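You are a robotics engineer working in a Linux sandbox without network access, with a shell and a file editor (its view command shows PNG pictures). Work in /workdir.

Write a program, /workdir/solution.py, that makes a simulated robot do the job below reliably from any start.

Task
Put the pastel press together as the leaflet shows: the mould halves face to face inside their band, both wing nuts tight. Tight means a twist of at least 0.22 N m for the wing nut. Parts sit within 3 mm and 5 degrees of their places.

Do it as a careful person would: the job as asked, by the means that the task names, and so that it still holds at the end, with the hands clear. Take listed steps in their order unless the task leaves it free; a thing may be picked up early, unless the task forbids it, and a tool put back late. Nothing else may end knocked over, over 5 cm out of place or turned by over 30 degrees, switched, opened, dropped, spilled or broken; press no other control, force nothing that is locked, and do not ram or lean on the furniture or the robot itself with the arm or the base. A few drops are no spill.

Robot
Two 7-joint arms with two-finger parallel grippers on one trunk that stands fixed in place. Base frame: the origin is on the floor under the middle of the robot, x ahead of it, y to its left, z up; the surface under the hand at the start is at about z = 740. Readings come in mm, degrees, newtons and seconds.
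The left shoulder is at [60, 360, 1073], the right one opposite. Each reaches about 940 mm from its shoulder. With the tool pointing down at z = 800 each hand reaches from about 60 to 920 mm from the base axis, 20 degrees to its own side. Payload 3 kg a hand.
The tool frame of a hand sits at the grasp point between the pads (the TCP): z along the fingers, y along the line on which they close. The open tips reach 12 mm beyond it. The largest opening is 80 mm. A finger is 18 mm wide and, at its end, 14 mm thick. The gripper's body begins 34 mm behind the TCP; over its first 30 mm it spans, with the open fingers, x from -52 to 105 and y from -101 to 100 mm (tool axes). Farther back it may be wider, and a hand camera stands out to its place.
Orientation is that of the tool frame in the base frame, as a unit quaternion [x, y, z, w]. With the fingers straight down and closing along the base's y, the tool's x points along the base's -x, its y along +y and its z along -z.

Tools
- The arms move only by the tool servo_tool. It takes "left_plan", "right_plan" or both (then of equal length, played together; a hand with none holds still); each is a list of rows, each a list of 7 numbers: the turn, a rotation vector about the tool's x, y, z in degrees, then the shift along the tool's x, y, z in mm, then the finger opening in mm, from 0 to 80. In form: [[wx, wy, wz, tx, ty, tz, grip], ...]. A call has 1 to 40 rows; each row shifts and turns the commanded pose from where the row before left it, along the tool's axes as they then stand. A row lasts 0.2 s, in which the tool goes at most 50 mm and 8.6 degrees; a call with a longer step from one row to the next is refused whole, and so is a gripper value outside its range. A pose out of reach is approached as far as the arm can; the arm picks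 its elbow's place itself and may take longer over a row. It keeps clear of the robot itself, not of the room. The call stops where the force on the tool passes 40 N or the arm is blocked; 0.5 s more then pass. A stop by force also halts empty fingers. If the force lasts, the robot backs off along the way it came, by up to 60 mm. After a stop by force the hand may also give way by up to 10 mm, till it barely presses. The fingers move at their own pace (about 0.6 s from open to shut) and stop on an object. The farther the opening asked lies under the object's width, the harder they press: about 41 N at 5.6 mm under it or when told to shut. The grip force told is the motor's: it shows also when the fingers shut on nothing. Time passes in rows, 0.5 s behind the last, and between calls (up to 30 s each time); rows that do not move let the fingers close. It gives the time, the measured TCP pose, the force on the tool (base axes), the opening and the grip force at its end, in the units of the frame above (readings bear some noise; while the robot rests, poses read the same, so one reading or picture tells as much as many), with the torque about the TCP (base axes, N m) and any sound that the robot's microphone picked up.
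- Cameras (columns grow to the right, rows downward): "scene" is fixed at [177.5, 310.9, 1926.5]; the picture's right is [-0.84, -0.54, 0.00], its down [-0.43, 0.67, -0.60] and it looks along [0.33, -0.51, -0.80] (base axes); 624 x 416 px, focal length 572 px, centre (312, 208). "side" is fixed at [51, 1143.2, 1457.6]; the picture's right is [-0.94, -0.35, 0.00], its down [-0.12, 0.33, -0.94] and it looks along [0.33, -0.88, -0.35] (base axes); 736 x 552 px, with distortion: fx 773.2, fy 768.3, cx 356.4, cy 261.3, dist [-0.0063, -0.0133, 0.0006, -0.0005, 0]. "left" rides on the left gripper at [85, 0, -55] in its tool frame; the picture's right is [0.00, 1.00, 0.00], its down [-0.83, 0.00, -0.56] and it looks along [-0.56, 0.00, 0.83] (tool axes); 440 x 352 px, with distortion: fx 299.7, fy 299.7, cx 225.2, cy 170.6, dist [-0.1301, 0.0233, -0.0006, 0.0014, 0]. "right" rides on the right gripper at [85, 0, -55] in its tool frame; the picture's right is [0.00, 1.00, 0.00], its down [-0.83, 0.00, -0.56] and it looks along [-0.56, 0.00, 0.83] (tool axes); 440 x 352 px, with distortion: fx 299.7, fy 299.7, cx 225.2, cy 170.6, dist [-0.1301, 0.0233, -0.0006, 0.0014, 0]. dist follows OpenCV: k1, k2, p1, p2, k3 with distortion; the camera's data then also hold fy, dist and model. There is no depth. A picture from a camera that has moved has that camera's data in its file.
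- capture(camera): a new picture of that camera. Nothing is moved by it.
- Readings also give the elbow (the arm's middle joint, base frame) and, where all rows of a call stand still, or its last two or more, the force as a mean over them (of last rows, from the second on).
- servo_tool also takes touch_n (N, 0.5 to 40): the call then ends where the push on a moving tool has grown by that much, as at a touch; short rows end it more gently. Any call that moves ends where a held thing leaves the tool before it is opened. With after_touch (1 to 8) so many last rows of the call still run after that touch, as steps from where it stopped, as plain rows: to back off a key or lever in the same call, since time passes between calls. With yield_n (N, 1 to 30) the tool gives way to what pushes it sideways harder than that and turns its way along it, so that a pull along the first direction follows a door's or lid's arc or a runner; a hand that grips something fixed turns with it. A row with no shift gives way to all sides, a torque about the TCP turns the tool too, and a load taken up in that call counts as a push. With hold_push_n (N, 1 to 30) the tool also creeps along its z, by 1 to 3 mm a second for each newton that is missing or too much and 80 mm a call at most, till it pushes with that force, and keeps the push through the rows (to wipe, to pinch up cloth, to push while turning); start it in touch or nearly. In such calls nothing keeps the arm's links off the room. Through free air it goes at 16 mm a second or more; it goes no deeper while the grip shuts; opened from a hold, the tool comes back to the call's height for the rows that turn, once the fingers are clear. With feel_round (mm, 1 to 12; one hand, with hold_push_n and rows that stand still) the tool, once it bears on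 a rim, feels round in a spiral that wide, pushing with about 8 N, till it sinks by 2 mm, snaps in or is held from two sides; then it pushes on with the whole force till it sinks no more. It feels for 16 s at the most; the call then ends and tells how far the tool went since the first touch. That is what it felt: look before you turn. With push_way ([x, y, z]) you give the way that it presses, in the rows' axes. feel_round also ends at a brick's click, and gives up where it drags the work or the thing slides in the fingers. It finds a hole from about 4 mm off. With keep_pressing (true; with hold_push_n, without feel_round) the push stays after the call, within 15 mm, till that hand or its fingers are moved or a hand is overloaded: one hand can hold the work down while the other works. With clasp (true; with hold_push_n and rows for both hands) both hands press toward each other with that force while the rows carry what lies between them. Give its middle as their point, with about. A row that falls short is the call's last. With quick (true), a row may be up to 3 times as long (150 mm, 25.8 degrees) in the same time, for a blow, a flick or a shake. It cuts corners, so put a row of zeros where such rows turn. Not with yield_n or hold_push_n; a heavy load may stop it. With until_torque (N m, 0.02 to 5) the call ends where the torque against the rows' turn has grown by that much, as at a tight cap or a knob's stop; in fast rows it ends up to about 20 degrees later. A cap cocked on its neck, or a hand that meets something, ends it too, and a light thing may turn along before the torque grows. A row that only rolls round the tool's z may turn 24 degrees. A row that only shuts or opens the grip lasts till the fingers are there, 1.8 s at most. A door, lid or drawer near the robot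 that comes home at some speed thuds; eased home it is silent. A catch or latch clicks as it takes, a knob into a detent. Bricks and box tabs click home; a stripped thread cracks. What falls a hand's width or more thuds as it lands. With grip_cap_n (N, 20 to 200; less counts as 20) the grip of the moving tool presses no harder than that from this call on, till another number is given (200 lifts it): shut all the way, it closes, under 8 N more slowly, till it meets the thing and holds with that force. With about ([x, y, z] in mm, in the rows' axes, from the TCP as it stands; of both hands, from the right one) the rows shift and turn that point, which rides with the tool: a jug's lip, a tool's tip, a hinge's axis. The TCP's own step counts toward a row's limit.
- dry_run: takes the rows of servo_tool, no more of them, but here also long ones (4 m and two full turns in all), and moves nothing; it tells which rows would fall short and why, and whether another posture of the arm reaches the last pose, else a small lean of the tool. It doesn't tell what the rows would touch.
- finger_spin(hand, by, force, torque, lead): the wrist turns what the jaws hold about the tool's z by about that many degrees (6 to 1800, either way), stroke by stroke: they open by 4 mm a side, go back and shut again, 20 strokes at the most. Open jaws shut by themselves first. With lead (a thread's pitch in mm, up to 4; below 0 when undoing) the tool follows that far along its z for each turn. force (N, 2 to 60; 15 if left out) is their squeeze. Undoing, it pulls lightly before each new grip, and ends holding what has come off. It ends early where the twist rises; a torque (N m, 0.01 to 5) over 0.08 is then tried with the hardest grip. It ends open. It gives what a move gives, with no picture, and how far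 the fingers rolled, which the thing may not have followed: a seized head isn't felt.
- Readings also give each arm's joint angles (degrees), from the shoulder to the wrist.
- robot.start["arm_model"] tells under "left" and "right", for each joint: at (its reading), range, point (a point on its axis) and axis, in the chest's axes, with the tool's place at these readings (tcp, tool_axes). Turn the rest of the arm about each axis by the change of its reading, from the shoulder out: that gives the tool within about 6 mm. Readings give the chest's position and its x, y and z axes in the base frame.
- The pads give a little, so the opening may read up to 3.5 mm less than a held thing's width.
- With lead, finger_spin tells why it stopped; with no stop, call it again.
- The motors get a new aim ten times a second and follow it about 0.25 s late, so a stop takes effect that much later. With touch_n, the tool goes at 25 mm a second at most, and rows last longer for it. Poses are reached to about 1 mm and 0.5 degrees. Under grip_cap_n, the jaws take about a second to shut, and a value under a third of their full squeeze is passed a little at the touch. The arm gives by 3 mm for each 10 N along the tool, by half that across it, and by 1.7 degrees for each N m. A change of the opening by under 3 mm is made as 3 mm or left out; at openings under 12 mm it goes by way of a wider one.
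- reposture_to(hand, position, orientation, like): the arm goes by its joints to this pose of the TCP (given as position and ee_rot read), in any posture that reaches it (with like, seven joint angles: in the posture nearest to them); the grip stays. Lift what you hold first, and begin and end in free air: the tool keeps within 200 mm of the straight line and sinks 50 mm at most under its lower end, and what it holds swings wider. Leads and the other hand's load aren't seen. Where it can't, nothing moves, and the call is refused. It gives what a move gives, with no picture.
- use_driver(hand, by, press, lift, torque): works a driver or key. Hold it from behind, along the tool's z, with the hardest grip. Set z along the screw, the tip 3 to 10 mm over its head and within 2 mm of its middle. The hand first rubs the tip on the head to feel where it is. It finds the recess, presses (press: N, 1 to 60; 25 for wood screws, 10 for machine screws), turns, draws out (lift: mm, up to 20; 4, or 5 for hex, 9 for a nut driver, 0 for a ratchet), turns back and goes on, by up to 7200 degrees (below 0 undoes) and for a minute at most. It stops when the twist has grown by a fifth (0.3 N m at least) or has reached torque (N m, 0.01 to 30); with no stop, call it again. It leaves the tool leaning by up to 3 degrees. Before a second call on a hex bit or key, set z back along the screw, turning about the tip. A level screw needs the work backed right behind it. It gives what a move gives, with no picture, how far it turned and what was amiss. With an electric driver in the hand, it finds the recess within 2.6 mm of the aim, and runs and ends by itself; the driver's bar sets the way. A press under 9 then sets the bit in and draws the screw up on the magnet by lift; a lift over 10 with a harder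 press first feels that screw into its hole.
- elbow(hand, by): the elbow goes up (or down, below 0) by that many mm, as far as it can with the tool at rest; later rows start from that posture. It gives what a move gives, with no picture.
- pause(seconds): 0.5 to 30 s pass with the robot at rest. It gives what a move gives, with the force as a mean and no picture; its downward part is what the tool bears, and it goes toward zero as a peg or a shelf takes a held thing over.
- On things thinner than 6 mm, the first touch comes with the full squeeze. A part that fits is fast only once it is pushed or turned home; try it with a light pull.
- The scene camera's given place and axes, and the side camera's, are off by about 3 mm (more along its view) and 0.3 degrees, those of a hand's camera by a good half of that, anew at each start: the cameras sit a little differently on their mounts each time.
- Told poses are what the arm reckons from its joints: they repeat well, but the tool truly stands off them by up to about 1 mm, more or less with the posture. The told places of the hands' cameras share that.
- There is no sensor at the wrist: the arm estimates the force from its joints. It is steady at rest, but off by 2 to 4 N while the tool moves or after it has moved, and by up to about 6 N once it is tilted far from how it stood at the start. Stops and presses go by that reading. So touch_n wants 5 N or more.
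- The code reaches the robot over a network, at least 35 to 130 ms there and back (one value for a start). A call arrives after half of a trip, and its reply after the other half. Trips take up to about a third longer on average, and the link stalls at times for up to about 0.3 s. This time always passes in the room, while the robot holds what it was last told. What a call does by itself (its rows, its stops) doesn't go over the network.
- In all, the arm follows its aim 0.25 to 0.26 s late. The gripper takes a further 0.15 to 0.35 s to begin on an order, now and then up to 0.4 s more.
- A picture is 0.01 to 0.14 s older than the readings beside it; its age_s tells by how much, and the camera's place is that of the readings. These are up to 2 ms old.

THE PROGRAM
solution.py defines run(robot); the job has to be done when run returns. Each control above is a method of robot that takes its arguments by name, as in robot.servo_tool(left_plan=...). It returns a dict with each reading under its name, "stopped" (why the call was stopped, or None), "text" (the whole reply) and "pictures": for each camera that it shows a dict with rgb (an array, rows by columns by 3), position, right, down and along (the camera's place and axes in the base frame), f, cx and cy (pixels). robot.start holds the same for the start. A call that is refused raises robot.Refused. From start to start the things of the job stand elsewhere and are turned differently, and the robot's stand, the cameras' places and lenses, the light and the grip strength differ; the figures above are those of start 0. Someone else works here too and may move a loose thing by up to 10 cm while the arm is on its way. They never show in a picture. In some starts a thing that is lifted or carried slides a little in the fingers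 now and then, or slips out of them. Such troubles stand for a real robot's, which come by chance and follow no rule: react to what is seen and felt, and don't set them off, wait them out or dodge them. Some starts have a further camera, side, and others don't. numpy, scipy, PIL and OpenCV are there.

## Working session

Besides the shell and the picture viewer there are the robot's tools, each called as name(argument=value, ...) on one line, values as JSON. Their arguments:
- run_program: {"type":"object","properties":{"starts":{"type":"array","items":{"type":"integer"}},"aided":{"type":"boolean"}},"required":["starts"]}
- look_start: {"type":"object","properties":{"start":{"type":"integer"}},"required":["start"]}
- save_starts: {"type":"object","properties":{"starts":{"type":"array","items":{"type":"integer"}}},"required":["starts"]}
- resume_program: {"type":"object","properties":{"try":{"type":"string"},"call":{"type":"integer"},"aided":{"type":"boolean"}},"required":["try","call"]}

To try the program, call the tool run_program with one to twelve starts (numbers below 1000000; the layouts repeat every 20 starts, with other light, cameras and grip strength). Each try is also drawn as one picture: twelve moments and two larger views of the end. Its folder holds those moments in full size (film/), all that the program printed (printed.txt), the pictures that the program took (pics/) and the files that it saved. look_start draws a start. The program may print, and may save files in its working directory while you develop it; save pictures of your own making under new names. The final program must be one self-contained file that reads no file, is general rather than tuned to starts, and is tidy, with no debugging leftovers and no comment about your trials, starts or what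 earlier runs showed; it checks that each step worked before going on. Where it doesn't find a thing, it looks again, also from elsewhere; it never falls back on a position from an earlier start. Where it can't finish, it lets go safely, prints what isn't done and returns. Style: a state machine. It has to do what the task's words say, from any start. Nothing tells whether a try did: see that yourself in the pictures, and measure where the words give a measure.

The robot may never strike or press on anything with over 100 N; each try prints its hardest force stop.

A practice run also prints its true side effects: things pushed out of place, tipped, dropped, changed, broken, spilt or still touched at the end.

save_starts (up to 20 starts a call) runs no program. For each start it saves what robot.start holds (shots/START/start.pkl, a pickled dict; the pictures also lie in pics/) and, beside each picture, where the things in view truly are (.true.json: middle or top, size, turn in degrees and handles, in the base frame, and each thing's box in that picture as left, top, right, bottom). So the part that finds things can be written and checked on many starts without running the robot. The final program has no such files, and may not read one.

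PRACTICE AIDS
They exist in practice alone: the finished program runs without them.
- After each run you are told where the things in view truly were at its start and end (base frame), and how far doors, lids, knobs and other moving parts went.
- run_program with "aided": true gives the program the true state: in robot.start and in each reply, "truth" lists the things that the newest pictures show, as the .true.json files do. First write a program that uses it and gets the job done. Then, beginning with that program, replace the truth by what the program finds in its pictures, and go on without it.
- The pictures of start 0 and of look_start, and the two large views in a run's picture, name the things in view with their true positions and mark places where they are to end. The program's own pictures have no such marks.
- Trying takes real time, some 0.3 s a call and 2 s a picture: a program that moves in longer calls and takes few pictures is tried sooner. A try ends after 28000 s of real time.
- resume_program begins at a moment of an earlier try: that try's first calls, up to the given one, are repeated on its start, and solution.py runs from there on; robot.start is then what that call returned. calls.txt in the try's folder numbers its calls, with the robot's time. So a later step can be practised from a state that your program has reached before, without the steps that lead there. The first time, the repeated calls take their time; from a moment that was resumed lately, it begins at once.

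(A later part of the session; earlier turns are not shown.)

```bash
cd /workdir && cat src/i_job.py
```

```text
# ---------------------------------------------------------------------------------- the job

# The second half can't go into the pocket while a finger is beside the first: it waits on the rim.
ON_RIM = pose([0, 19.5, BED_TOP])
CARRY, BEFORE_PRESS = 79, 100
IN_HAND, IN_PRESS = (0.5, 20, 0.5, 20, 0.5, 20), (2, 2, 8, 3000, 3000, 20)
PITCH, LEAD_IN, CLEAR_OF_BAR = 1.25, 6.5, 1.1
FORK, FORK_LAG, CLEAR_OF_WINGS = 28, 50, 56
TIGHT, MOST_SETBACKS, MOST_ROUNDS = 0.35, 16, 22


class Job:
    """The state machine: each state is a method that returns the next state."""

    def __init__(self, robot):
        self.robot, self.bench = robot, Bench()
        self.right, self.left = self.arms = [Arm(robot, side, self.bench) for side in ("right", "left")]
        self.steps = [(kind, seat) for kind in KIT for seat in kind.seats]
        self.part = self.take = self.stand_up = None
        self.surveys = self.setbacks = self.rounds = self.misses = self.proofs = 0

    def run(self):
        state = self.survey
        while state:
            try:
                state = state()
            except (Setback, self.robot.Refused) as trouble:
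                print(f"setback in {state.__name__}: {trouble}")
                self.setbacks += 1
                state = (None if state == self.finish else
                         self.finish if self.setbacks > MOST_SETBACKS else self.recover)
        for kind, _ in self.steps:
            print(f"not done: a {kind.name} is not in its place")
        print("not done: the wing nuts are not both proved tight" if self.proofs < 3 else "done")

    # Helpers

    @property
    def seat(self):
        """Where the present part is to be let go, in the bed's axes."""
        seat = next(seat for kind, seat in self.steps if kind is self.part.kind)
        return ON_RIM if seat is HALF.seats[1] else seat

    def hemmed_in(self, part):
        """Whether a part lies behind the bed, where the press will stand in the hand's way."""
        x, y, _ = apply(inv(self.bench.bed.pose), part.middle)
        return abs(x) < 110 and y > 50 and not self.bench.built(GUIDE)

    def use(self, arm):
        """Get the other arm out of the way, and this one ready."""
        for other in self.arms:
            if other is not arm:
                other.park()
        arm.unwind()
        return arm

    def enter(self, kind, wanted, found):
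        """Put the sure ones of some sightings on the bench's list."""
        for like, T in found:
            if like > SEEN and len(self.bench.loose(kind)) < wanted and vacant(self.bench, kind, T):
                self.bench.parts.append(Part(kind, T))
                self.note("found " + kind.name, like, T)

    def is_at(self, part, seat, slack=(2.2, 2.2, 2.2), turned=4):
        """Whether a part stands at a pose on the bed. A round part may be turned any way, and a nut
        may be anywhere on its stud."""
        there = inv(self.bench.bed.pose) @ part.pose
        if part.kind is NUT:
            seat, slack = shifted(seat, 3 * Z), (3, 3, 7)
        for T in (there @ twin for twin in part.kind.twins):
            tilt = angle(T[:3, 2], Z)
            askew = tilt / 2 if part.kind.slack else max(1.6 * tilt, apart(T, seat)[1])
            if np.all(np.abs(T - seat)[:3, 3] < slack) and askew < turned:
                part.pose = self.bench.bed.pose @ T
                return True
        return False

    def verdict(self):
        """The next state if the present part is in its place or nearly so; else None."""
        part, seat = self.part, self.steps[0][1]
        if self.is_at(part, seat):
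            return self.tick_off
        if self.seat is ON_RIM and self.is_at(part, ON_RIM, (2.2, 5, 2.2), 6):
            return self.join
        if self.seat is ON_RIM and part.tilt > 2 and self.is_at(part, seat, (8, 2.2, 7), 12):
            return self.settle
        return None

    def sight_held(self, arm):
        """See how the part lies in the fingers now. Gives the view."""
        part, view = self.part, arm.look()
        axes = view.tool[:3, :3]
        turns = [turn(axes[:, 1], a) for a in np.arange(-9, 9.1, 1) * min(3, 100 / part.kind.shape.radius)]
        like, T = seek(part.kind.shape, part.pose, [view], self.bench.sights(part),
                       lattice((8, 0, 8), 0.8, axes), turns, stiff=IN_HAND, axes=axes)
        self.note("hand", like, T)
        if like < 0.18 or abs(arm.gap - self.take.grip.width) > 5:
            raise Setback(f"the {part.kind.name} isn't in the fingers as it should be")
        part.pose, arm.held[part] = T, inv(view.tool) @ T
        return view

    def sight_press(self, views, *kinds):
        """Correct the bed's pose, and that of the parts of these kinds on it, from near views."""
        bench = self.bench
        like, T = seek(BED.shape, bench.bed.pose, views, bench.sights(bench.bed),
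                       lattice((2, 2, 2.5), 0.5), [np.eye(3)], stiff=IN_PRESS)
        self.note("bed", like, T)
        if like > 0.35:
            bench.place_bed(T)
        for part in bench.built(*kinds):
            part.pose = fit(part.kind.shape, part.pose, views, bench.sights(part), IN_PRESS)

    def put_down(self, arm, T):
        """Leave the held part at a pose on the ground."""
        part = self.part
        arm.travel(shifted(T @ inv(arm.held[part]), 18 * Z))
        self.sight_held(arm)
        arm.move(shifted(T @ inv(arm.held[part]), 14 * Z), 5)
        if arm.feel(-Z, (arm.tool - T @ inv(arm.held[part]))[2, 3] + 1) > 12:
            self.bench.blocked.append(T)
            raise Setback("something is in the way where the part was to go")
        arm.held = {}
        arm.set_opening(self.take.opening)
        arm.back_off()

    def over_stud(self, nut, yaw):
        return pose(apply(self.bench.bed.pose, nut.seat[:3, 3] + 16 * Z), downward(yaw))

    def play(self, nut):
        """How far a nut on its stud still stands above its seat."""
        return (inv(self.bench.bed.pose) @ nut.pose - nut.seat)[2, 3]

    def straddle(self, nut):
        """See how a nut stands on its stud, and bring the open fingers down on both sides of it."""
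        arm = self.use(self.right)
        arm.opening = CLEAR_OF_WINGS
        view = arm.look_from(shifted(self.over_stud(nut, 30), APPROACH * Z))
        self.sight_press([view])
        turns = [turn(Z, a) for a in range(-90, 90, 6)]
        like, nut.pose = seek(NUT.shape, nut.pose, [view], self.bench.sights(nut),
                              lattice((0, 0, 6), 0.8), turns, stiff=(20, 20, 0, 3000, 3000, 0))
        self.note("straddle", like, nut.pose)
        T = self.over_stud(nut, 30)
        arm.move(shifted(T, 25 * Z))
        if like < 0.3 or arm.feel(-Z, (arm.tool - T)[2, 3], 10, 4) > 3:
            raise Setback("the wing nut isn't on its stud")

    def sweep(self, nut, yaw, step, **options):
        """Turn the right hand about a nut's stud, to a yaw; it never passes the wrist's blind side."""
        now = 20 + wrap(yaw_and_lean(self.right.aim[:3, :3])[0] - 20)
        yaws = np.linspace(now, yaw, int(abs(yaw - now) / step) + 2)[1:]
        return self.right.servo([self.over_stud(nut, a) for a in yaws], **options)

    def wind(self, nut, most, gently):
        """One stroke of at most so many degrees, with the fingers as a fork on a nut's wings.
        Gives the twist that the nut withstood."""
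        arm = self.right
        touch = 13 + wrap(heading(nut.pose[:3, 0]) - FORK_LAG - 13, 180)
        end = max(touch - most, -95)
        self.sweep(nut, touch + 18, 22.5)
        arm.set_opening(FORK)
        idle = arm.torque[2]
        for _ in range(10):
            ended = self.sweep(nut, end, 1 if gently else 17, until_torque=0.22 if gently else 0.3)
            gently, loaded = True, arm.torque[2]
            if ended or loaded - idle > TIGHT:
                break
        turned = max(0, touch - 20 - wrap(yaw_and_lean(arm.tool[:3, :3])[0] - 20))
        nut.pose = nut.pose @ pose(-PITCH * turned / 360 * Z, turn(Z, -turned))
        arm.set_opening(CLEAR_OF_WINGS)
        self.note("twist", loaded - arm.torque[2], nut.pose)
        return loaded - arm.torque[2]

    def note(self, *_):
        pass

    # States

    def survey(self):
        """Look over the whole table, each time from other places, and find what is still loose."""
        bench, views = self.bench, []
        aside, yaw = [(0, 0), (-60, 25), (60, -25)][self.surveys % 3]
        self.surveys += 1
        for arm, lanes in ((self.left, (10, 170)), (self.right, (-150, -310, -470, -630))):
            self.use(arm).set_opening(80)
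            places = [(570, y, 10) for y in lanes] + [(790, y, 25) for y in lanes[::-1]]
            goals = [arm.aimed_at(np.array([x, y + aside, TABLE + 10]), 320, yaw, slant) for x, y, slant in places]
            seen = [arm.look_from(T) for T in goals if arm.can_go(T)]
            arm.calibrate(seen)
            views += seen
        overhead = Overhead(views, (400, -820), (930, 280))
        if bench.bed is None:
            bench.bed = find_bed(overhead, views)
            if bench.bed is None:
                raise Setback("the bed is not to be seen")
            bench.parts.append(bench.bed)
            bench.parts.append(find_leaflet(bench, views))
        bench.parts = [part for part in bench.parts if part not in bench.loose()]
        for kind in KIT:
            wanted = sum(step[0] is kind for step in self.steps)
            if wanted:
                self.enter(kind, wanted, sightings(bench, [overhead], views, kind, kind.stances, 5 * wanted + 3))
        for kind in KIT if self.surveys > 1 else ():
            wanted = sum(step[0] is kind for step in self.steps)
            if len(bench.loose(kind)) < wanted:
                self.enter(kind, wanted, odd_sightings(bench, overhead, views, kind))
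        return self.survey if len(bench.loose()) < len(self.steps) and self.surveys == 1 else self.next_part

    def next_part(self):
        """Choose the handiest part for the leaflet's next step."""
        if not self.steps:
            return self.run_down
        if self.bench.bed is None or not self.bench.loose(self.steps[0][0]):
            if self.surveys >= 6:
                return self.finish
            return self.survey
        early = [part for part in self.bench.loose(PLUNGER, NUT)
                 if self.hemmed_in(part) and not part.snags and self.rounds < 8]
        self.part = min(early or self.bench.loose(self.steps[0][0]), key=lambda part: (
            np.linalg.norm(part.middle - self.bench.bed.middle) + 500 * (part.tilt > 45) + 1000 * part.snags))
        return self.locate

    def locate(self):
        """Take two near views of the part."""
        part = self.part
        self.rounds += 1
        if self.rounds > MOST_ROUNDS:
            return self.finish
        _, poses, arm = max(((*viewpoints(arm, part), arm) for arm in self.arms),
                            key=lambda option: option[0] + 0.2 * (option[2] is self.right))
        if not poses:
            return self.search
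        self.use(arm).opening = 80
        views = [arm.look_from(T) for T in sorted(poses, key=lambda T: apart(T, arm.tool)[1])]
        like, T = recognise(self.bench, part, views, 70)
        self.note("locate", like, T)
        if like < SEEN:
            return self.search
        moved, part.pose = np.linalg.norm(apply(T, part.kind.shape.middle) - part.middle), T
        if self.bench.over_bed(part.middle):
            self.sight_press(views)
        return self.locate if moved > 30 else self.choose

    def search(self):
        """Look for the part around the place where it was, or else all over the table."""
        part, views = self.part, []
        arm = self.use(self.left if part.middle[1] > -30 else self.right)
        arm.opening = 80
        for aside, slant in itertools.product((-70, 70), (12, 30)):
            T = arm.aimed_at(np.array([part.middle[0] + 3 * (slant - 21), part.middle[1] + aside, TABLE]), 320, 0, slant)
            if arm.can_go(T):
                views.append(arm.look_from(T))
        like, T = recognise(self.bench, part, views, 170)
        self.note("search", like, T)
        if like < SEEN:
            self.bench.parts.remove(part)
            return self.survey if self.surveys < 6 else self.finish
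        part.pose = T
        return self.locate

    def choose(self):
        """Build the part in if a grip allows it; else stand it up, move it or push it free first."""
        part, kind = self.part, self.steps[0][0]
        if part.kind is not kind and not self.hemmed_in(part):
            self.rounds = 0
            return self.next_part
        if part.kind is kind and (state := self.verdict()):
            return state
        self.take = direct_take(self.right, part, self.seat) if part.kind is kind else None
        self.stand_up = None
        leaning = part.kind is NUT and min(abs(part.tilt - tilt) for tilt in (0, 90, 120)) > 10
        for stand_up in () if leaning else (True, False) if part.tilt > 45 else (True,):
            if not self.take:
                self.take, self.stand_up = staging_take(self.arms, part, self.seat, stand_up), stand_up
        if self.take and not (part.tilt > 45 and self.misses % 3 == 2):
            return self.pick
        return self.push

    def push(self):
        """Push a part that can't be gripped into the open."""
        part, plan = self.part, shove(self.arms, self.part)
        self.misses = 0
        if plan is None:
            part.snags += 1
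            raise Setback(f"there is no way to get at the {part.kind.name}")
        arm, A, B = plan
        self.use(arm).set_opening(0)
        arm.travel(shifted(A, 25 * Z))
        if arm.feel(-Z, (arm.tool - A)[2, 3], 8, 3) < 3:
            start = arm.tool[:3, 3]
            arm.feel(unit((B - A)[:3, 3]), SHOVE, 9, 4)
            part.pose = shifted(part.pose, 0.9 * (arm.tool[:3, 3] - start) * [1, 1, 0])
        arm.move(shifted(arm.aim, APPROACH * Z), 10)
        return self.locate

    def pick(self):
        """Grip the part, lift it and see how it lies in the fingers."""
        part, take = self.part, self.take
        arm, shape = self.use(take.arm), part.kind.shape
        arm.set_opening(take.opening)
        view = arm.look_from(backed(take.tool, APPROACH))
        T = fit(shape, part.pose, [view], self.bench.sights(part), (1, 1, 50, 3000, 3000, 1))
        like = likeness(shape, T, [view], self.bench.sights(part))
        self.note("pick", like, T)
        if like < 0.35:
            return self.locate
        tool, held = T @ inv(part.pose) @ take.tool, take.in_hand(part)
        part.pose = T
        self.misses += 1
        for distance in (33, 27):
            arm.move(backed(tool, distance))
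        if arm.feel(tool[:3, 2], (tool - arm.tool)[:3, 3] @ tool[:3, 2], 9, 3.5) > 3:
            raise Setback(f"the fingers met something on their way to the {part.kind.name}")
        arm.set_opening(0)
        if abs(arm.gap - take.grip.width) > 4.5:
            raise Setback(f"the fingers missed the {part.kind.name}")
        arm.held[part] = inv(take.grip.tool) if self.stand_up is None else held
        if arm.feel(Z, 30, 15, 5) > 5:
            raise Setback(f"the {part.kind.name} didn't come up")
        self.sight_held(arm)
        self.misses = 0
        return self.build_in if self.stand_up is None else self.set_down

    def set_down(self):
        """Leave the part where it can be gripped better."""
        arm, part = self.take.arm, self.part
        T = good_landing(arm, self.right, part, self.seat, arm.held[part], self.take.opening,
                         free_spots(self.bench, part), self.stand_up)
        if T is None:
            raise Setback(f"there is no place to set the {part.kind.name} down as it is held")
        self.put_down(arm, T)
        part.pose = stood(self.bench, part.kind, T) if self.stand_up else T
        return self.locate

    def build_in(self):
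        """Bring the part in from the front and lower it; where it catches, lift it and look again."""
        arm, part, bench, seat = self.right, self.part, self.bench, self.seat
        entry = 0 if seat is ON_RIM else part.kind.entry
        mates = [HALF] if part.kind is BAND else [GUIDE] if part.kind is PLUNGER else []
        home = part.kind.entry - LEAD_IN if part.kind is NUT else 0

        def goal(height):
            T = bench.bed.pose @ seat
            strays = [(mate.pose @ inv(mate.seat) @ seat - T)[:3, 3] * [1, 1, 0] for mate in bench.built(*mates)]
            return shifted(T, height * Z + sum(strays) / max(1, len(strays))) @ inv(arm.held[part])
        arm.travel(shifted(goal(max(entry + 11, CARRY - seat[2, 3])), -BEFORE_PRESS * bench.bed.pose[:3, 1]))
        arm.travel(goal(entry + 11))
        for _ in range(4):
            self.sight_press([self.sight_held(arm)], *mates)
            way_in = hand(goal(home), self.take.grip.width + RELEASE)
            if clearance(way_in, bench.obstacles(part)) < -1 or angle(goal(0)[:3, 2], -Z) > 18:
                raise Setback(f"the {part.kind.name} has slid too far in the fingers")
            for height in (6, 2.5):
                arm.move(goal(entry + height))
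            if arm.slide_in(goal(home)[2, 3]):
                break
            arm.feel(Z, (goal(entry + 11) - arm.tool)[2, 3], 20, 4)
        else:
            raise Setback(f"the {part.kind.name} doesn't go in")
        if part.kind is NUT:
            return self.start_thread
        arm.held = {}
        arm.set_opening(self.take.grip.width + RELEASE)
        arm.move(shifted(arm.aim, APPROACH * Z), 10)
        return self.check_seat

    def check_seat(self):
        """See that the part has stayed where it was let go."""
        part, view = self.part, self.right.look()
        self.sight_press([view])
        tilts = [turn(part.pose[:3, 1], a) for a in (both_ways(0, 3.5) if part.kind is HALF else (0,))]
        like, T = seek(part.kind.shape, part.pose, [view], self.bench.sights(part),
                       lattice((3, 3, 6), 1), tilts, stiff=(0.5, 0.5, 2, 20, 20, 0.5))
        self.note("seat", like, T)
        if like < 0.4:
            return self.locate
        part.pose = T
        return self.verdict() or self.locate

    def join(self):
        """Squeeze the second half off the rim against the first, so that it drops into the pocket."""
        arm, bed = self.use(self.right), self.bench.bed

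        def astride(gap, height=52):
            return bed.pose @ pose([15.5, (gap - 36) / 2, height], downward(180))
        arm.set_opening(72)
        arm.travel(astride(54, 95))
        if arm.feel(-Z, (arm.tool - astride(54))[2, 3], 9, 4) > 3:
            raise Setback("the fingers didn't get down beside the halves")
        for opening in (58, 52, 46, 40, 36):
            arm.opening = opening
            arm.servo([astride(opening)] * 3)
        for opening in (0, 42, 0):
            arm.set_opening(opening)
        joined = abs(arm.gap - 36) < 2.5
        arm.set_opening(50)
        arm.move(shifted(arm.aim, APPROACH * Z), 10)
        for half, seat in zip(self.bench.built(HALF) + [self.part], HALF.seats):
            half.pose = bed.pose @ seat
        return self.check_seat if joined else self.locate

    def settle(self):
        """With a fingertip on its top, draw the second half along till its high end is off the rim."""
        arm, bed = self.use(self.right), self.bench.bed
        along = np.sign(self.part.pose[:3, 2] @ bed.pose[:3, 0]) * bed.pose[:3, 0]
        arm.set_opening(0)
        arm.travel(bed.pose @ pose([15.5, 15, 96], downward(180)))
        arm.feel(-Z, 20)
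        arm.servo([shifted(arm.aim, s * along) for s in np.arange(0, 8, 0.5)], hold_push_n=8)
        arm.move(shifted(arm.tool, APPROACH * Z), 10)
        return self.locate

    def start_thread(self):
        """Turn the nut onto the thread by its wing tips, half a turn."""
        arm, stud = self.right, pose(apply(self.bench.bed.pose, self.seat[:3, 3]))
        arm.servo([stud @ pose(-PITCH * a / 360 * Z, turn(Z, -a)) @ inv(stud) @ arm.aim
                   for a in np.arange(7.5, 181, 7.5)], until_torque=0.5)
        arm.held = {}
        arm.set_opening(CLEAR_OF_WINGS)
        arm.move(shifted(arm.aim, APPROACH * Z), 10)
        return self.check_seat

    def tick_off(self):
        kind, self.part.seat = self.steps.pop(0)
        self.rounds = self.misses = 0
        print(f"{kind.name} is in")
        return self.next_part

    def run_down(self):
        """Wind both nuts down till they are just clear of the bar. One alone would tip the bar."""
        for nut in self.bench.built(NUT):
            self.straddle(nut)
            for _ in range(16):
                if self.play(nut) < CLEAR_OF_BAR + 0.1:
                    break
                if self.wind(nut, (self.play(nut) - CLEAR_OF_BAR) * 360 / PITCH, False) > TIGHT:
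                    break
            self.right.move(shifted(self.right.aim, APPROACH * Z), 10)
        return self.tighten

    def tighten(self):
        """Give the nuts half a turn each, in turn, till they have withstood the twist three times running."""
        nuts = self.bench.built(NUT)
        self.rounds += 1
        nut = nuts[self.rounds % len(nuts)]
        self.straddle(nut)
        if self.play(nut) > 2 * PITCH and self.rounds < 8:
            self.right.move(shifted(self.right.aim, APPROACH * Z), 10)
            return self.run_down
        goal = self.play(nut) - PITCH / 2
        firm = self.wind(nut, 180, True) > TIGHT
        if not firm and self.play(nut) > goal + 0.1:
            firm = self.wind(nut, (self.play(nut) - goal) * 360 / PITCH, True) > TIGHT
        self.right.move(shifted(self.right.aim, APPROACH * Z), 10)
        self.proofs = self.proofs + 1 if firm else 0
        return self.finish if self.proofs == 3 or self.rounds > 24 else self.tighten

    def free_hands(self):
        """Set down what a hand still holds, and draw the hands back."""
        for arm in self.arms:
            if arm.held:
                arm.set_opening(0)
            if arm.held and arm.gap > 8:
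                part = self.part
                arm.feel(Z, 25 + part.kind.entry, 20, 4)
                places = landings(arm, part, arm.held[part], self.take.opening, free_spots(self.bench, part), False)
                self.put_down(arm, next(places, self.take.frame))
            elif apart(arm.tool, arm.parked)[0] > 30:
                for part in arm.held:
                    part.pose = self.bench.fallen(part)
                arm.held = {}
                if arm.opening == 0 and arm.gap > 3 or arm.opening == FORK:
                    arm.set_opening(min(80, arm.gap + (28 if arm.opening else 8)))
                arm.back_off()

    def recover(self):
        self.free_hands()
        return self.next_part

    def finish(self):
        if self.proofs < 3:
            self.free_hands()
        for arm in self.arms:
            arm.park()


def run(robot):
    Job(robot).run()
```

```bash
cd /workdir && cat src/g_find.py src/h_plan.py
```

```text
# ---------------------------------------------------------------------------------- finding

TABLE, SEEN = 740, 0.46
STAYS_LEVEL, RESTS = (0, 0, 0, 3000, 3000, 0), (0, 0, 50, 3000, 3000, 0)


class Overhead:
    """What several views show of level edges, gathered on a stack of planes above a level patch."""
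    CELL, RISE, PLANES, RIM = 3.0, 5.5, 16, 34

    def __init__(self, views, lo, hi, floor=TABLE):
        self.corner = np.array([*lo, floor], float)
        self.count = np.ceil((np.asarray(hi) - lo) / self.CELL).astype(int)
        cells = np.moveaxis(np.mgrid[:self.count[0] + 2 * self.RIM, :self.count[1] + 2 * self.RIM, :1], 0, -1)
        grid = (cells[:, :, 0] - [self.RIM, self.RIM, 0]) * self.CELL + self.corner
        self.maps = np.zeros((self.PLANES, 13, *grid.shape[:2]), np.float32)
        for view, k in itertools.product(views, range(self.PLANES)):
            pixels = view.project(grid + k * self.RISE * Z).astype(np.float32)
            for total, image in zip(self.maps[k], view.level_evidence):
                total += cv2.remap(image, pixels, None, cv2.INTER_LINEAR)
        self.maps = self.maps[:, :12] / (self.maps[:, 12:] + 0.3)
        self.maps -= 0.8 * self.maps.mean(1, keepdims=True)

    def scores(self, points, tangents):
        """The mean evidence for a set of edge points, standing on each cell of the four lowest planes."""
        cells = np.rint(points / [self.CELL, self.CELL, self.RISE]).astype(int) + [self.RIM, self.RIM, 0]
        ways = np.rint(np.arctan2(tangents[:, 1], tangents[:, 0]) * 12 / np.pi).astype(int) % 12
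        total = np.zeros((4, *self.count), np.float32)
        for (i, j, k), way in zip(cells, ways):
            total += self.maps[k:k + 4, way, i:i + self.count[0], j:j + self.count[1]]
        return total / len(cells)

    def candidates(self, kind, stance, most):
        """The likeliest poses of a part in one stance, each with its score."""
        shape = kind.shape
        rest = pose(-stance @ shape.middle * [1, 1, 0] - Z * (shape.cloud @ stance[2]).min(), stance)
        points, tangents = shape.outline(apply(inv(rest), 350 * Z))
        points, tangents = apply(rest, points), tangents @ stance.T
        usable = np.flatnonzero((np.abs(tangents[:, 2]) < 0.51) & (points[:, 2] < (self.PLANES - 4) * self.RISE))
        if len(usable) < 20:
            return []
        usable = usable[np.linspace(0, len(usable) - 1, 48).astype(int)]
        lengthwise = np.abs(tangents[usable] @ stance[:, 0]) > 0.9
        groups = [usable[lengthwise], usable[~lengthwise]] if shape.radius > 45 else [usable]
        spins = [heading(T[:, 0]) % 360 for T in kind.twins[1:] if T[2, 2] > 0 and stance is UPRIGHT]
        best, yaws = np.zeros((2, 4, *self.count), np.float32)
        for yaw in np.arange(0, min(spins, default=360), min(15, 260 / shape.radius)):
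            R = turn(Z, yaw)
            score = np.prod([self.scores(points[g] @ R.T, tangents[g] @ R.T).clip(0) for g in groups], 0)
            yaws[score > best] = yaw
            best = np.maximum(best, score)
        top, found = best.max(0), []
        for _ in range(most):
            i, j = np.unravel_index(top.argmax(), top.shape)
            k = best[:, i, j].argmax()
            place = self.corner + [i * self.CELL, j * self.CELL, k * self.RISE]
            found.append((top[i, j], pose(place, turn(Z, yaws[k, i, j])) @ rest))
            cv2.circle(top, (int(j), int(i)), 5, 0, -1)
        return found


def best_views(shape, T, views, others, most=4):
    """The views that show most of a shape, and from nearest."""
    middle = apply(T, shape.middle)
    near = [v for v in views if v.inside(v.project(middle), -40)]
    worth = [len(v.edges(shape, T, others)[0]) / np.linalg.norm(v.eye - middle) for v in near]
    return [near[k] for k in np.argsort(worth)[::-1][:most] if worth[k] > 0.3 * max(worth)]


def wobbles(kind, T):
    """The turns by which a part that leans on something may differ from a guess."""
    if kind is NUT:
        side = unit(np.cross(Z, T[:3, 2])) if T[2, 2] < 0.9 else T[:3, 0]
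        return [turn(side, a) @ turn(T[:3, 2], b) for a in both_ways(0, 15, 30, 45) for b in both_ways(0, 17, 34)]
    return [turn(T[:3, 0], a) @ turn(T[:3, 1], b) for a in both_ways(0, 9, 18) for b in both_ways(0, 4, 8, 12)]


def squared(kind, T):
    """The pose put into the nearest of the kind's stances, about its middle."""
    ups = [(stance @ twin[:3, :3])[2] for stance in kind.stances for twin in kind.twins]
    if kind is PLUNGER:
        across = unit(T[2, :3] * [1, 1, 0])
        ups = [up[2] * Z + np.hypot(*up[:2]) * across for up in ups]
    up = max(ups, key=lambda up: up @ T[2, :3])
    pivot = apply(T, kind.shape.middle)
    return pose(pivot, swing(T[:3, :3] @ up, Z)) @ pose(-pivot) @ T


def confirmed(kind, guess, views, others):
    """The fitted pose near a guess, with its likeness. It is askew only where that clearly fits better."""
    views = best_views(kind.shape, guess, views, others)

    def square_fit(T):
        T = fit(kind.shape, squared(kind, T), views, others, STAYS_LEVEL)
        return likeness(kind.shape, T, views, others), T
    square = best = square_fit(guess)
    if apart(guess, squared(kind, guess))[1] > 3:
        T = fit(kind.shape, guess, views, others)
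        best = max(square, (likeness(kind.shape, T, views, others), T), key=first)
    if best[0] < 0.25 or square[0] > 0.72:
        return square
    like, T = seek(kind.shape, best[1], views, others, lattice((3, 3, 4.5), 1.5), wobbles(kind, best[1]))
    square = max(square, square_fit(T), key=first)
    return (like, T) if like > square[0] + 0.1 else square


def find_bed(overhead, views):
    """The bed, with its y pointing away from the robot."""
    guesses = overhead.candidates(BED, UPRIGHT, 4)
    like, T = max((confirmed(BED, guess, views, ()) for _, guess in guesses), key=first)
    if like < SEEN:
        return None
    T = pose(T[:3, 3], turn(Z, wrap(heading(T[:3, 0]) + 90, 180) - 90))
    return Part(BED, fit(BED.shape, T, best_views(BED.shape, T, views, ()), stiff=STAYS_LEVEL))


def find_leaflet(bench, views):
    """The leaflet, which stands behind the board."""
    guess = bench.bed.pose @ pose([180, 116, -BOARD_THICKNESS])
    shifts = lattice((90, 14, 0), 2, guess[:3, :3])
    turns = [turn(Z, a) for a in both_ways(0, 1, 2, 3)]
    return Part(LEAFLET, seek(LEAFLET.shape, guess, views, bench.sights(), shifts, turns, stiff=RESTS)[1])


def vacant(bench, kind, T, *skip):
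    """Whether a part could rest at a pose without being in something else."""
    cloud = apply(T, kind.shape.cloud)
    sunk = bench.over_bed(cloud.mean(0)) and cloud[:, 2].min() < bench.level(cloud.mean(0)) - 4
    shared = any(part.kind.shape.encloses(apply(inv(part.pose), cloud + lift * Z)) > 0.3
                 for part in bench.loose() + bench.built(*KIT) if part not in skip for lift in (0, 12))
    return not sunk and not shared and -7 < clearance([(kind.shape, T)], bench.obstacles(*skip)) < 6


def sightings(bench, overheads, views, kind, stances, tries, *skip):
    """Poses at which the views may show a part of a kind, each with its likeness; the best first."""
    guesses = sorted((guess for overhead in overheads for stance in stances
                      for guess in overhead.candidates(kind, stance, 4 * tries)), key=first, reverse=True)
    tried = itertools.islice((T for _, T in guesses if vacant(bench, kind, T, *skip)), tries)
    found = [confirmed(kind, T, views, bench.sights(*skip)) for T in tried]
    return sorted((s for s in found if vacant(bench, kind, s[1], *skip)), key=first, reverse=True)


def odd_sightings(bench, overhead, views, kind, *skip):
    """Sightings of a part that has fallen against something, on its edge or onto the press."""
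    leanings = [turn(X, a) for a in {HALF.name: both_ways(30, 60)}.get(kind.name, (30, 60, 90)) if not kind.slack]
    found = sightings(bench, [overhead], views, kind, leanings, 4, *skip)
    if best_views(BED.shape, bench.bed.pose, views, ()):
        corners = bench.bed.middle[:2] + [[-55, -95], [55, 95]]
        storeys = [Overhead(views, *corners, bench.bed.pose[2, 3] + z) for z in range(12, STUD_TOP, 22)]
        found += sightings(bench, storeys, views, kind, kind.stances + leanings, 8, *skip)
    return sorted(((like - 0.06, T) for like, T in found), key=first, reverse=True)


def recognise(bench, part, views, reach):
    """Where the views show a part, at or within reach of its last pose, and its likeness there."""
    found = [confirmed(part.kind, part.pose, views, bench.sights(part))]
    overhead = Overhead(views, part.middle[:2] - reach, part.middle[:2] + reach)
    found += [(like - 0.04, T) for like, T in sightings(bench, [overhead], views, part.kind, part.kind.stances, 3, part)]
    if max(found, key=first)[0] < SEEN + 0.1:
        found += odd_sightings(bench, overhead, views, part.kind, part)
    return max(found, key=first)


# ---------------------------------------------------------------------------------- planning

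RELEASE, SHOVE = 5, 50
SPOTS = [(x, y, 0) for x in range(-340, 341, 34) for y in (-285, -185, -160, -135, -110, -85, -40)]


class Take(NamedTuple):
    """A way to take a part: the arm, the grip, the part's pose in which the grip applies, the opening."""
    arm: Arm
    grip: Grip
    frame: np.ndarray
    opening: float
    cost: float

    @property
    def tool(self):
        return self.frame @ self.grip.tool

    def in_hand(self, part):
        """The part's pose in the tool's axes once it is gripped. The pads square all but a nut."""
        axes, held = self.grip.tool[:3, :3], inv(self.tool) @ part.pose
        across = max([*axes, *-axes], key=itemgetter(1))
        return held if part.kind is NUT else pose(6 * Z, swing(across, Y)) @ pose(-6 * Z) @ held


def grip_frames(part):
    """The poses in which to try a part's grips. A round part on its side is rolled till its x is level."""
    T = part.pose
    if part.kind.slack and part.tilt > 45:
        across = unit(np.cross(Z, T[:3, 2]))
        return [pose(T[:3, 3], np.stack([across, np.cross(T[:3, 2], across), T[:3, 2]], 1))]
    return [T @ twin for twin in part.kind.twins]


def tool_cost(T):
    """How awkward a tool pose is: leaning, and turned far from the robot."""
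    yaw, lean = yaw_and_lean(T[:3, :3])
    return 0.3 * np.linalg.norm(lean) + abs(yaw) / 60


def grazing(bench, frame, grips):
    """Grips on a lying nut, drawn back till the fingertips graze the ground, as its low wing needs."""
    for g in grips:
        T = frame @ g.tool
        if T[2, 2] < -0.85:
            back = (apply(T, jaws(0).cloud)[:, 2].min() - bench.level(T[:3, 3]) + 0.8) / T[2, 2]
            if 0 < back < 7.2:
                yield g._replace(tool=backed(g.tool, back))


def takes(arm, part, grips):
    """The ways in which an arm can take a part where it lies; the roomy and easy ones come first."""
    obstacles, graze, frames = arm.bench.obstacles(), 2 if part.tilt < 45 else 3.5, grip_frames(part)
    if part.kind is NUT and part.tilt > 45:
        grips, graze = list(grazing(arm.bench, frames[0], grips)), 4.5
    options = [(g.cost + tool_cost(frame @ g.tool) * (part.tilt < 45), g, frame)
               for frame in frames for g in grips if (frame @ g.tool)[2, 2] < -0.6]
    cramped = []
    for cost, g, frame in sorted(options, key=first):
        T = frame @ g.tool
        if arm.kin.posture(T) is None or arm.kin.posture(shifted(T, APPROACH * Z)) is None:
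            continue
        for extra in (14, 8):
            way_in = [b for by in (0, 15, APPROACH) for b in hand(shifted(backed(T, by), graze * Z), g.width + extra)]
            if clearance(way_in, obstacles) > 1.7:
                take = Take(arm, g, frame, g.width + extra, cost + 3 * (arm.side == "left"))
                if extra > 8 and clearance(hand(shifted(T, 8 * Z), take.opening), arm.bench.obstacles(part)) > 6:
                    yield take
                else:
                    cramped.append(take._replace(cost=take.cost + 15))
                break
    yield from cramped


def direct_take(arm, part, seat):
    """A way to take a part with which it can be built in at once, or None."""
    def fits_press(g):
        T = arm.bench.bed.pose @ seat @ g.tool
        way_in = [b for by in (0, 15, 30) for b in hand(shifted(T, by * Z), g.width + RELEASE)]
        return (all(arm.kin.posture(shifted(T, by * Z)) is not None for by in (0, part.kind.entry + 20))
                and clearance(way_in, arm.bench.obstacles(part)) > 0.5)
    if part.tilt > 30:
        return None
    return next(takes(arm, part, [g for g in part.kind.grips if fits_press(g)]), None)


def free_spots(bench, part):
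    """Places with room for a part, if need be only lengthwise; roomy ones near the robot come first."""
    reach = part.kind.shape.radius + 8
    post = blocks((arc(0, 0, reach, pieces=8)[:-1], 2, 40), pitch=12.0)
    spots = []
    for spot in apply(bench.bed.pose, SPOTS):
        T = pose([*spot[:2], bench.level(spot)])
        room = clearance([(post, T)], bench.things(part)) - 30 * (not bench.flat(apply(T, post.cloud)))
        if room > 4 - 30 * (reach > 50) and all(apart(T, B)[0] > 2 * reach for B in bench.blocked):
            spots.append((np.linalg.norm(spot[:2] - (590, -250)) - 15 * room + 500 * (room < 4), spot))
    return [spot for _, spot in sorted(spots, key=first)]


def postures_to_leave(part, held, stand_up):
    """The tool's axes for setting down a held part, with yaw to be added: upright, or as it lay.
    A half that lies flat is stood on its end first."""
    tool = part.pose[:3, :3] @ held[:3, :3].T
    if not stand_up and part.kind is NUT:
        return [swing(part.pose[:3, 2], part.pose[:3, 2] * [1, 1, 0]) @ tool]
    if not stand_up:
        return [squared(part.kind, part.pose)[:3, :3] @ held[:3, :3].T]
    up = max(((part.pose @ twin)[:3, 2] for twin in part.kind.twins), key=itemgetter(2))
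    if part.kind is HALF and abs(part.pose[2, 1]) > 0.7:
        up = np.copysign(1, -held[2, 0]) * part.pose[:3, 0]
    upright = swing(up, Z) @ tool
    lean = rotvec(swing(upright[:, 2], -Z))
    slack = min(part.kind.slack, np.linalg.norm(lean))
    return [turn(unit(lean), share * slack) @ upright for share in ((0.8, 1) if slack else (0,))]


def landings(arm, part, held, opening, spots, stand_up):
    """The poses in which an arm can leave a held part; held is its pose in the tool's axes."""
    bench, shape = arm.bench, part.kind.shape
    obstacles, graze = bench.obstacles(part), 0 if stand_up and part.tilt > 45 else 4.5
    for axes in postures_to_leave(part, held, stand_up):
        trial = bench.resting(shape, axes @ held[:3, :3], apply(bench.bed.pose, -100 * Y)) @ inv(held)
        if axes[2, 2] > -0.5 or clearance(hand(shifted(trial, graze * Z), opening), [(GROUND, bench.bed.pose)]) < 1:
            continue
        turned = sorted((turn(Z, a) @ axes for a in range(0, 360, 30)), key=lambda R: tool_cost(pose(R=R)))
        for spot, R in itertools.product(spots, turned):
            T = bench.resting(shape, R @ held[:3, :3], spot)
            tool = T @ inv(held)
            if (bench.flat(apply(T, shape.cloud)) and clearance([(shape, T)], bench.things(part)) > 10
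                    and all(arm.kin.posture(shifted(tool, by * Z)) is not None for by in (0, 90))
                    and clearance(hand(shifted(tool, 8 * Z), opening + 10), obstacles) > 6):
                yield T
        return


def good_landing(arm, builder, part, seat, held, opening, spots, stand_up):
    """A landing from which the builder can go on with the part, or None."""
    bench = arm.bench
    known = list(bench.parts)
    for T in itertools.islice(landings(arm, part, held, opening, spots, stand_up), 40):
        landed = Part(part.kind, stood(bench, part.kind, T) if stand_up else T)
        bench.parts = [landed if p is part else p for p in known]
        usable = (direct_take(builder, landed, seat) if landed.tilt < 45 else
                  next(moving_takes(builder, landed, spots, True), None))
        bench.parts = known
        if usable:
            return T
    return None


def stood(bench, kind, T):
    """The pose to which a part rocks when it is left nearly in one of its stances."""
    return bench.resting(kind.shape, squared(kind, T)[:3, :3], apply(T, kind.shape.middle))


def moving_takes(arm, part, spots, stand_up):
    """The ways to take a part with which the arm could also set it down again."""
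    for take in takes(arm, part, part.kind.spare_grips + part.kind.grips):
        if next(landings(arm, part, take.in_hand(part), take.opening, spots[:4], stand_up), None) is not None:
            yield take


def staging_take(arms, part, seat, stand_up):
    """A way to take a part with which it can be moved to a better place, or None."""
    spots, found = free_spots(arms[0].bench, part), []
    for arm in arms:
        near = sorted(spots, key=lambda spot: np.linalg.norm(spot - arm.kin.shoulder))
        for take in itertools.islice(moving_takes(arm, part, near, stand_up), 6):
            if good_landing(arm, arms[0], part, seat, take.in_hand(part), take.opening, spots, stand_up) is not None:
                found.append(take)
                break
    return min(found, key=lambda take: take.cost, default=None)


def on_edge(part):
    return part.kind in (BAND, GUIDE, BAR) and part.tilt > 50


def shove_ways(bench, part):
    """The level directions in which a part can be pushed into the open or off its edge, with their merits."""
    shape, level, lift = part.kind.shape, bench.level(part.middle), 4 * bench.over_bed(part.middle)
    others = bench.things(part)
    post = blocks((arc(0, 0, shape.radius + 25, pieces=8)[:-1], 0, 20), pitch=12.0)
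    needed = [min(2, clearance([(shape, shifted(part.pose, lift * Z))], [other]) - 2) for other in others]
    for bearing in range(0, 360, 15):
        way = turn(Z, bearing) @ X
        end, passing = part.middle + SHOVE * way, [(shape, shifted(part.pose, s * way + lift * Z)) for s in (15, 30, SHOVE)]
        if bench.level(end) <= level and all(clearance(passing, [other]) > room for other, room in zip(others, needed)):
            flat = np.mean([bench.level(p) == bench.level(end) for p in end + at(arc(0, 0, 35), 0)])
            away = np.linalg.norm(end - bench.bed.middle) - np.linalg.norm(part.middle - bench.bed.middle)
            tipping = on_edge(part) * np.linalg.norm(np.cross(way, part.pose[:3, 0]))
            yield (clearance([(post, pose(end))], others) + 100 * (flat + tipping) + away / 3 * (shape.radius > 45)
                   - end[0] / 30 - 2 * max(0, end[0] - 780)), way


def shove_start(bench, part, way, aside, rise, R):
    """Where shut fingers, turned by R, stand before they push a part; None if they would miss it."""
    cloud, tips, across = apply(part.pose, part.kind.shape.cloud), jaws(0).cloud @ R.T, np.cross(Z, way)
    bottom = tips[:, 2].min()
    low = tips[tips[:, 2] < bottom + 5]
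    line = part.middle + aside * across
    floor = rise + max(bench.level(line + s * way + side * across)
                       for s in (-15 - part.kind.shape.radius, 0, SHOVE) for side in (-12, 12))
    met = cloud[(np.abs((cloud - line) @ across) < np.ptp(low @ across) / 2) & (cloud[:, 2] > floor + 1)]
    if len(met) < 3:
        return None
    behind = ((met - line) @ way).min() - (low @ way).max() - 7
    return pose(line * [1, 1, 0] + behind * way - (low.mean(0) @ across) * across + (floor - bottom) * Z, R)


def shove(arms, part):
    """A straight push with shut fingers that takes a part into the open, or tips a flat one off
    its edge: the arm, the start and the end; or None."""
    bench = arms[0].bench
    heights = apply(part.pose, part.kind.shape.cloud)[:, 2] - bench.level(part.middle)
    rises = [heights.max() - 6] if on_edge(part) else []
    rises += [max(0, heights.min() - 1) + rise for rise in (2, 9)]
    leans = [(a, b, 0) for a in both_ways(0, 15, 30) for b in both_ways(0, 20)]
    options = [(abs(aside) + np.linalg.norm(lean) / 3 + spin % 180 / 18 + 25 * k - merit, way, aside, rise,
                turn(Z, heading(way)) @ downward(spin, lean))
               for merit, way in sorted(shove_ways(bench, part), key=first)[-14:] for k, rise in enumerate(rises)
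               for aside, lean, spin in itertools.product(both_ways(0, 9, 18), leans, range(0, 360, 90))]
    for _, way, aside, rise, R in sorted(options, key=first):
        A = shove_start(bench, part, way, aside, rise, R)
        if A is None or clearance(hand(A, 0) + hand(shifted(A, 25 * Z), 0), bench.obstacles()) < 1.5:
            continue
        B = shifted(A, SHOVE * way)
        if clearance([b for T in between(A, B, step=17) for b in hand(T, 0)], bench.obstacles(part)) > 1.5:
            for arm in arms:
                if all(arm.kin.posture(T) is not None for T in (A, B, shifted(A, APPROACH * Z))):
                    return arm, A, B
    return None


def viewpoints(arm, part):
    """Two tool poses from which the camera sees a part well, from directions well apart."""
    obstacles, others, shape = arm.bench.obstacles(), arm.bench.sights(part), part.kind.shape
    options = []
    for yaw, slant in itertools.product(range(-120, 121, 30), (22, 36, 50)):
        for extra in (0, 60, 120):
            T = arm.aimed_at(part.middle, 120 + shape.radius + extra, yaw, slant)
            if arm.kin.posture(T) is not None and clearance(hand(T, 80), obstacles) > 12:
                eye = apply(T, arm.mount[:3, 3])
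                points = apply(part.pose, shape.outline(apply(inv(part.pose), eye))[0])
                hidden = np.any([other.hides(apply(inv(P), points), apply(inv(P), eye)) for other, P in others], 0)
                options.append((1 - hidden.mean() - abs(yaw) / 2000 - (extra + slant) / 400, unit(eye - part.middle), T))
                break
    pairs = [(a[0] + b[0] + min(angle(a[1], b[1]), 35) / 50, [a[2], b[2]]) for a, b in itertools.combinations(options, 2)]
    return max(pairs, key=first, default=(0, []))
```

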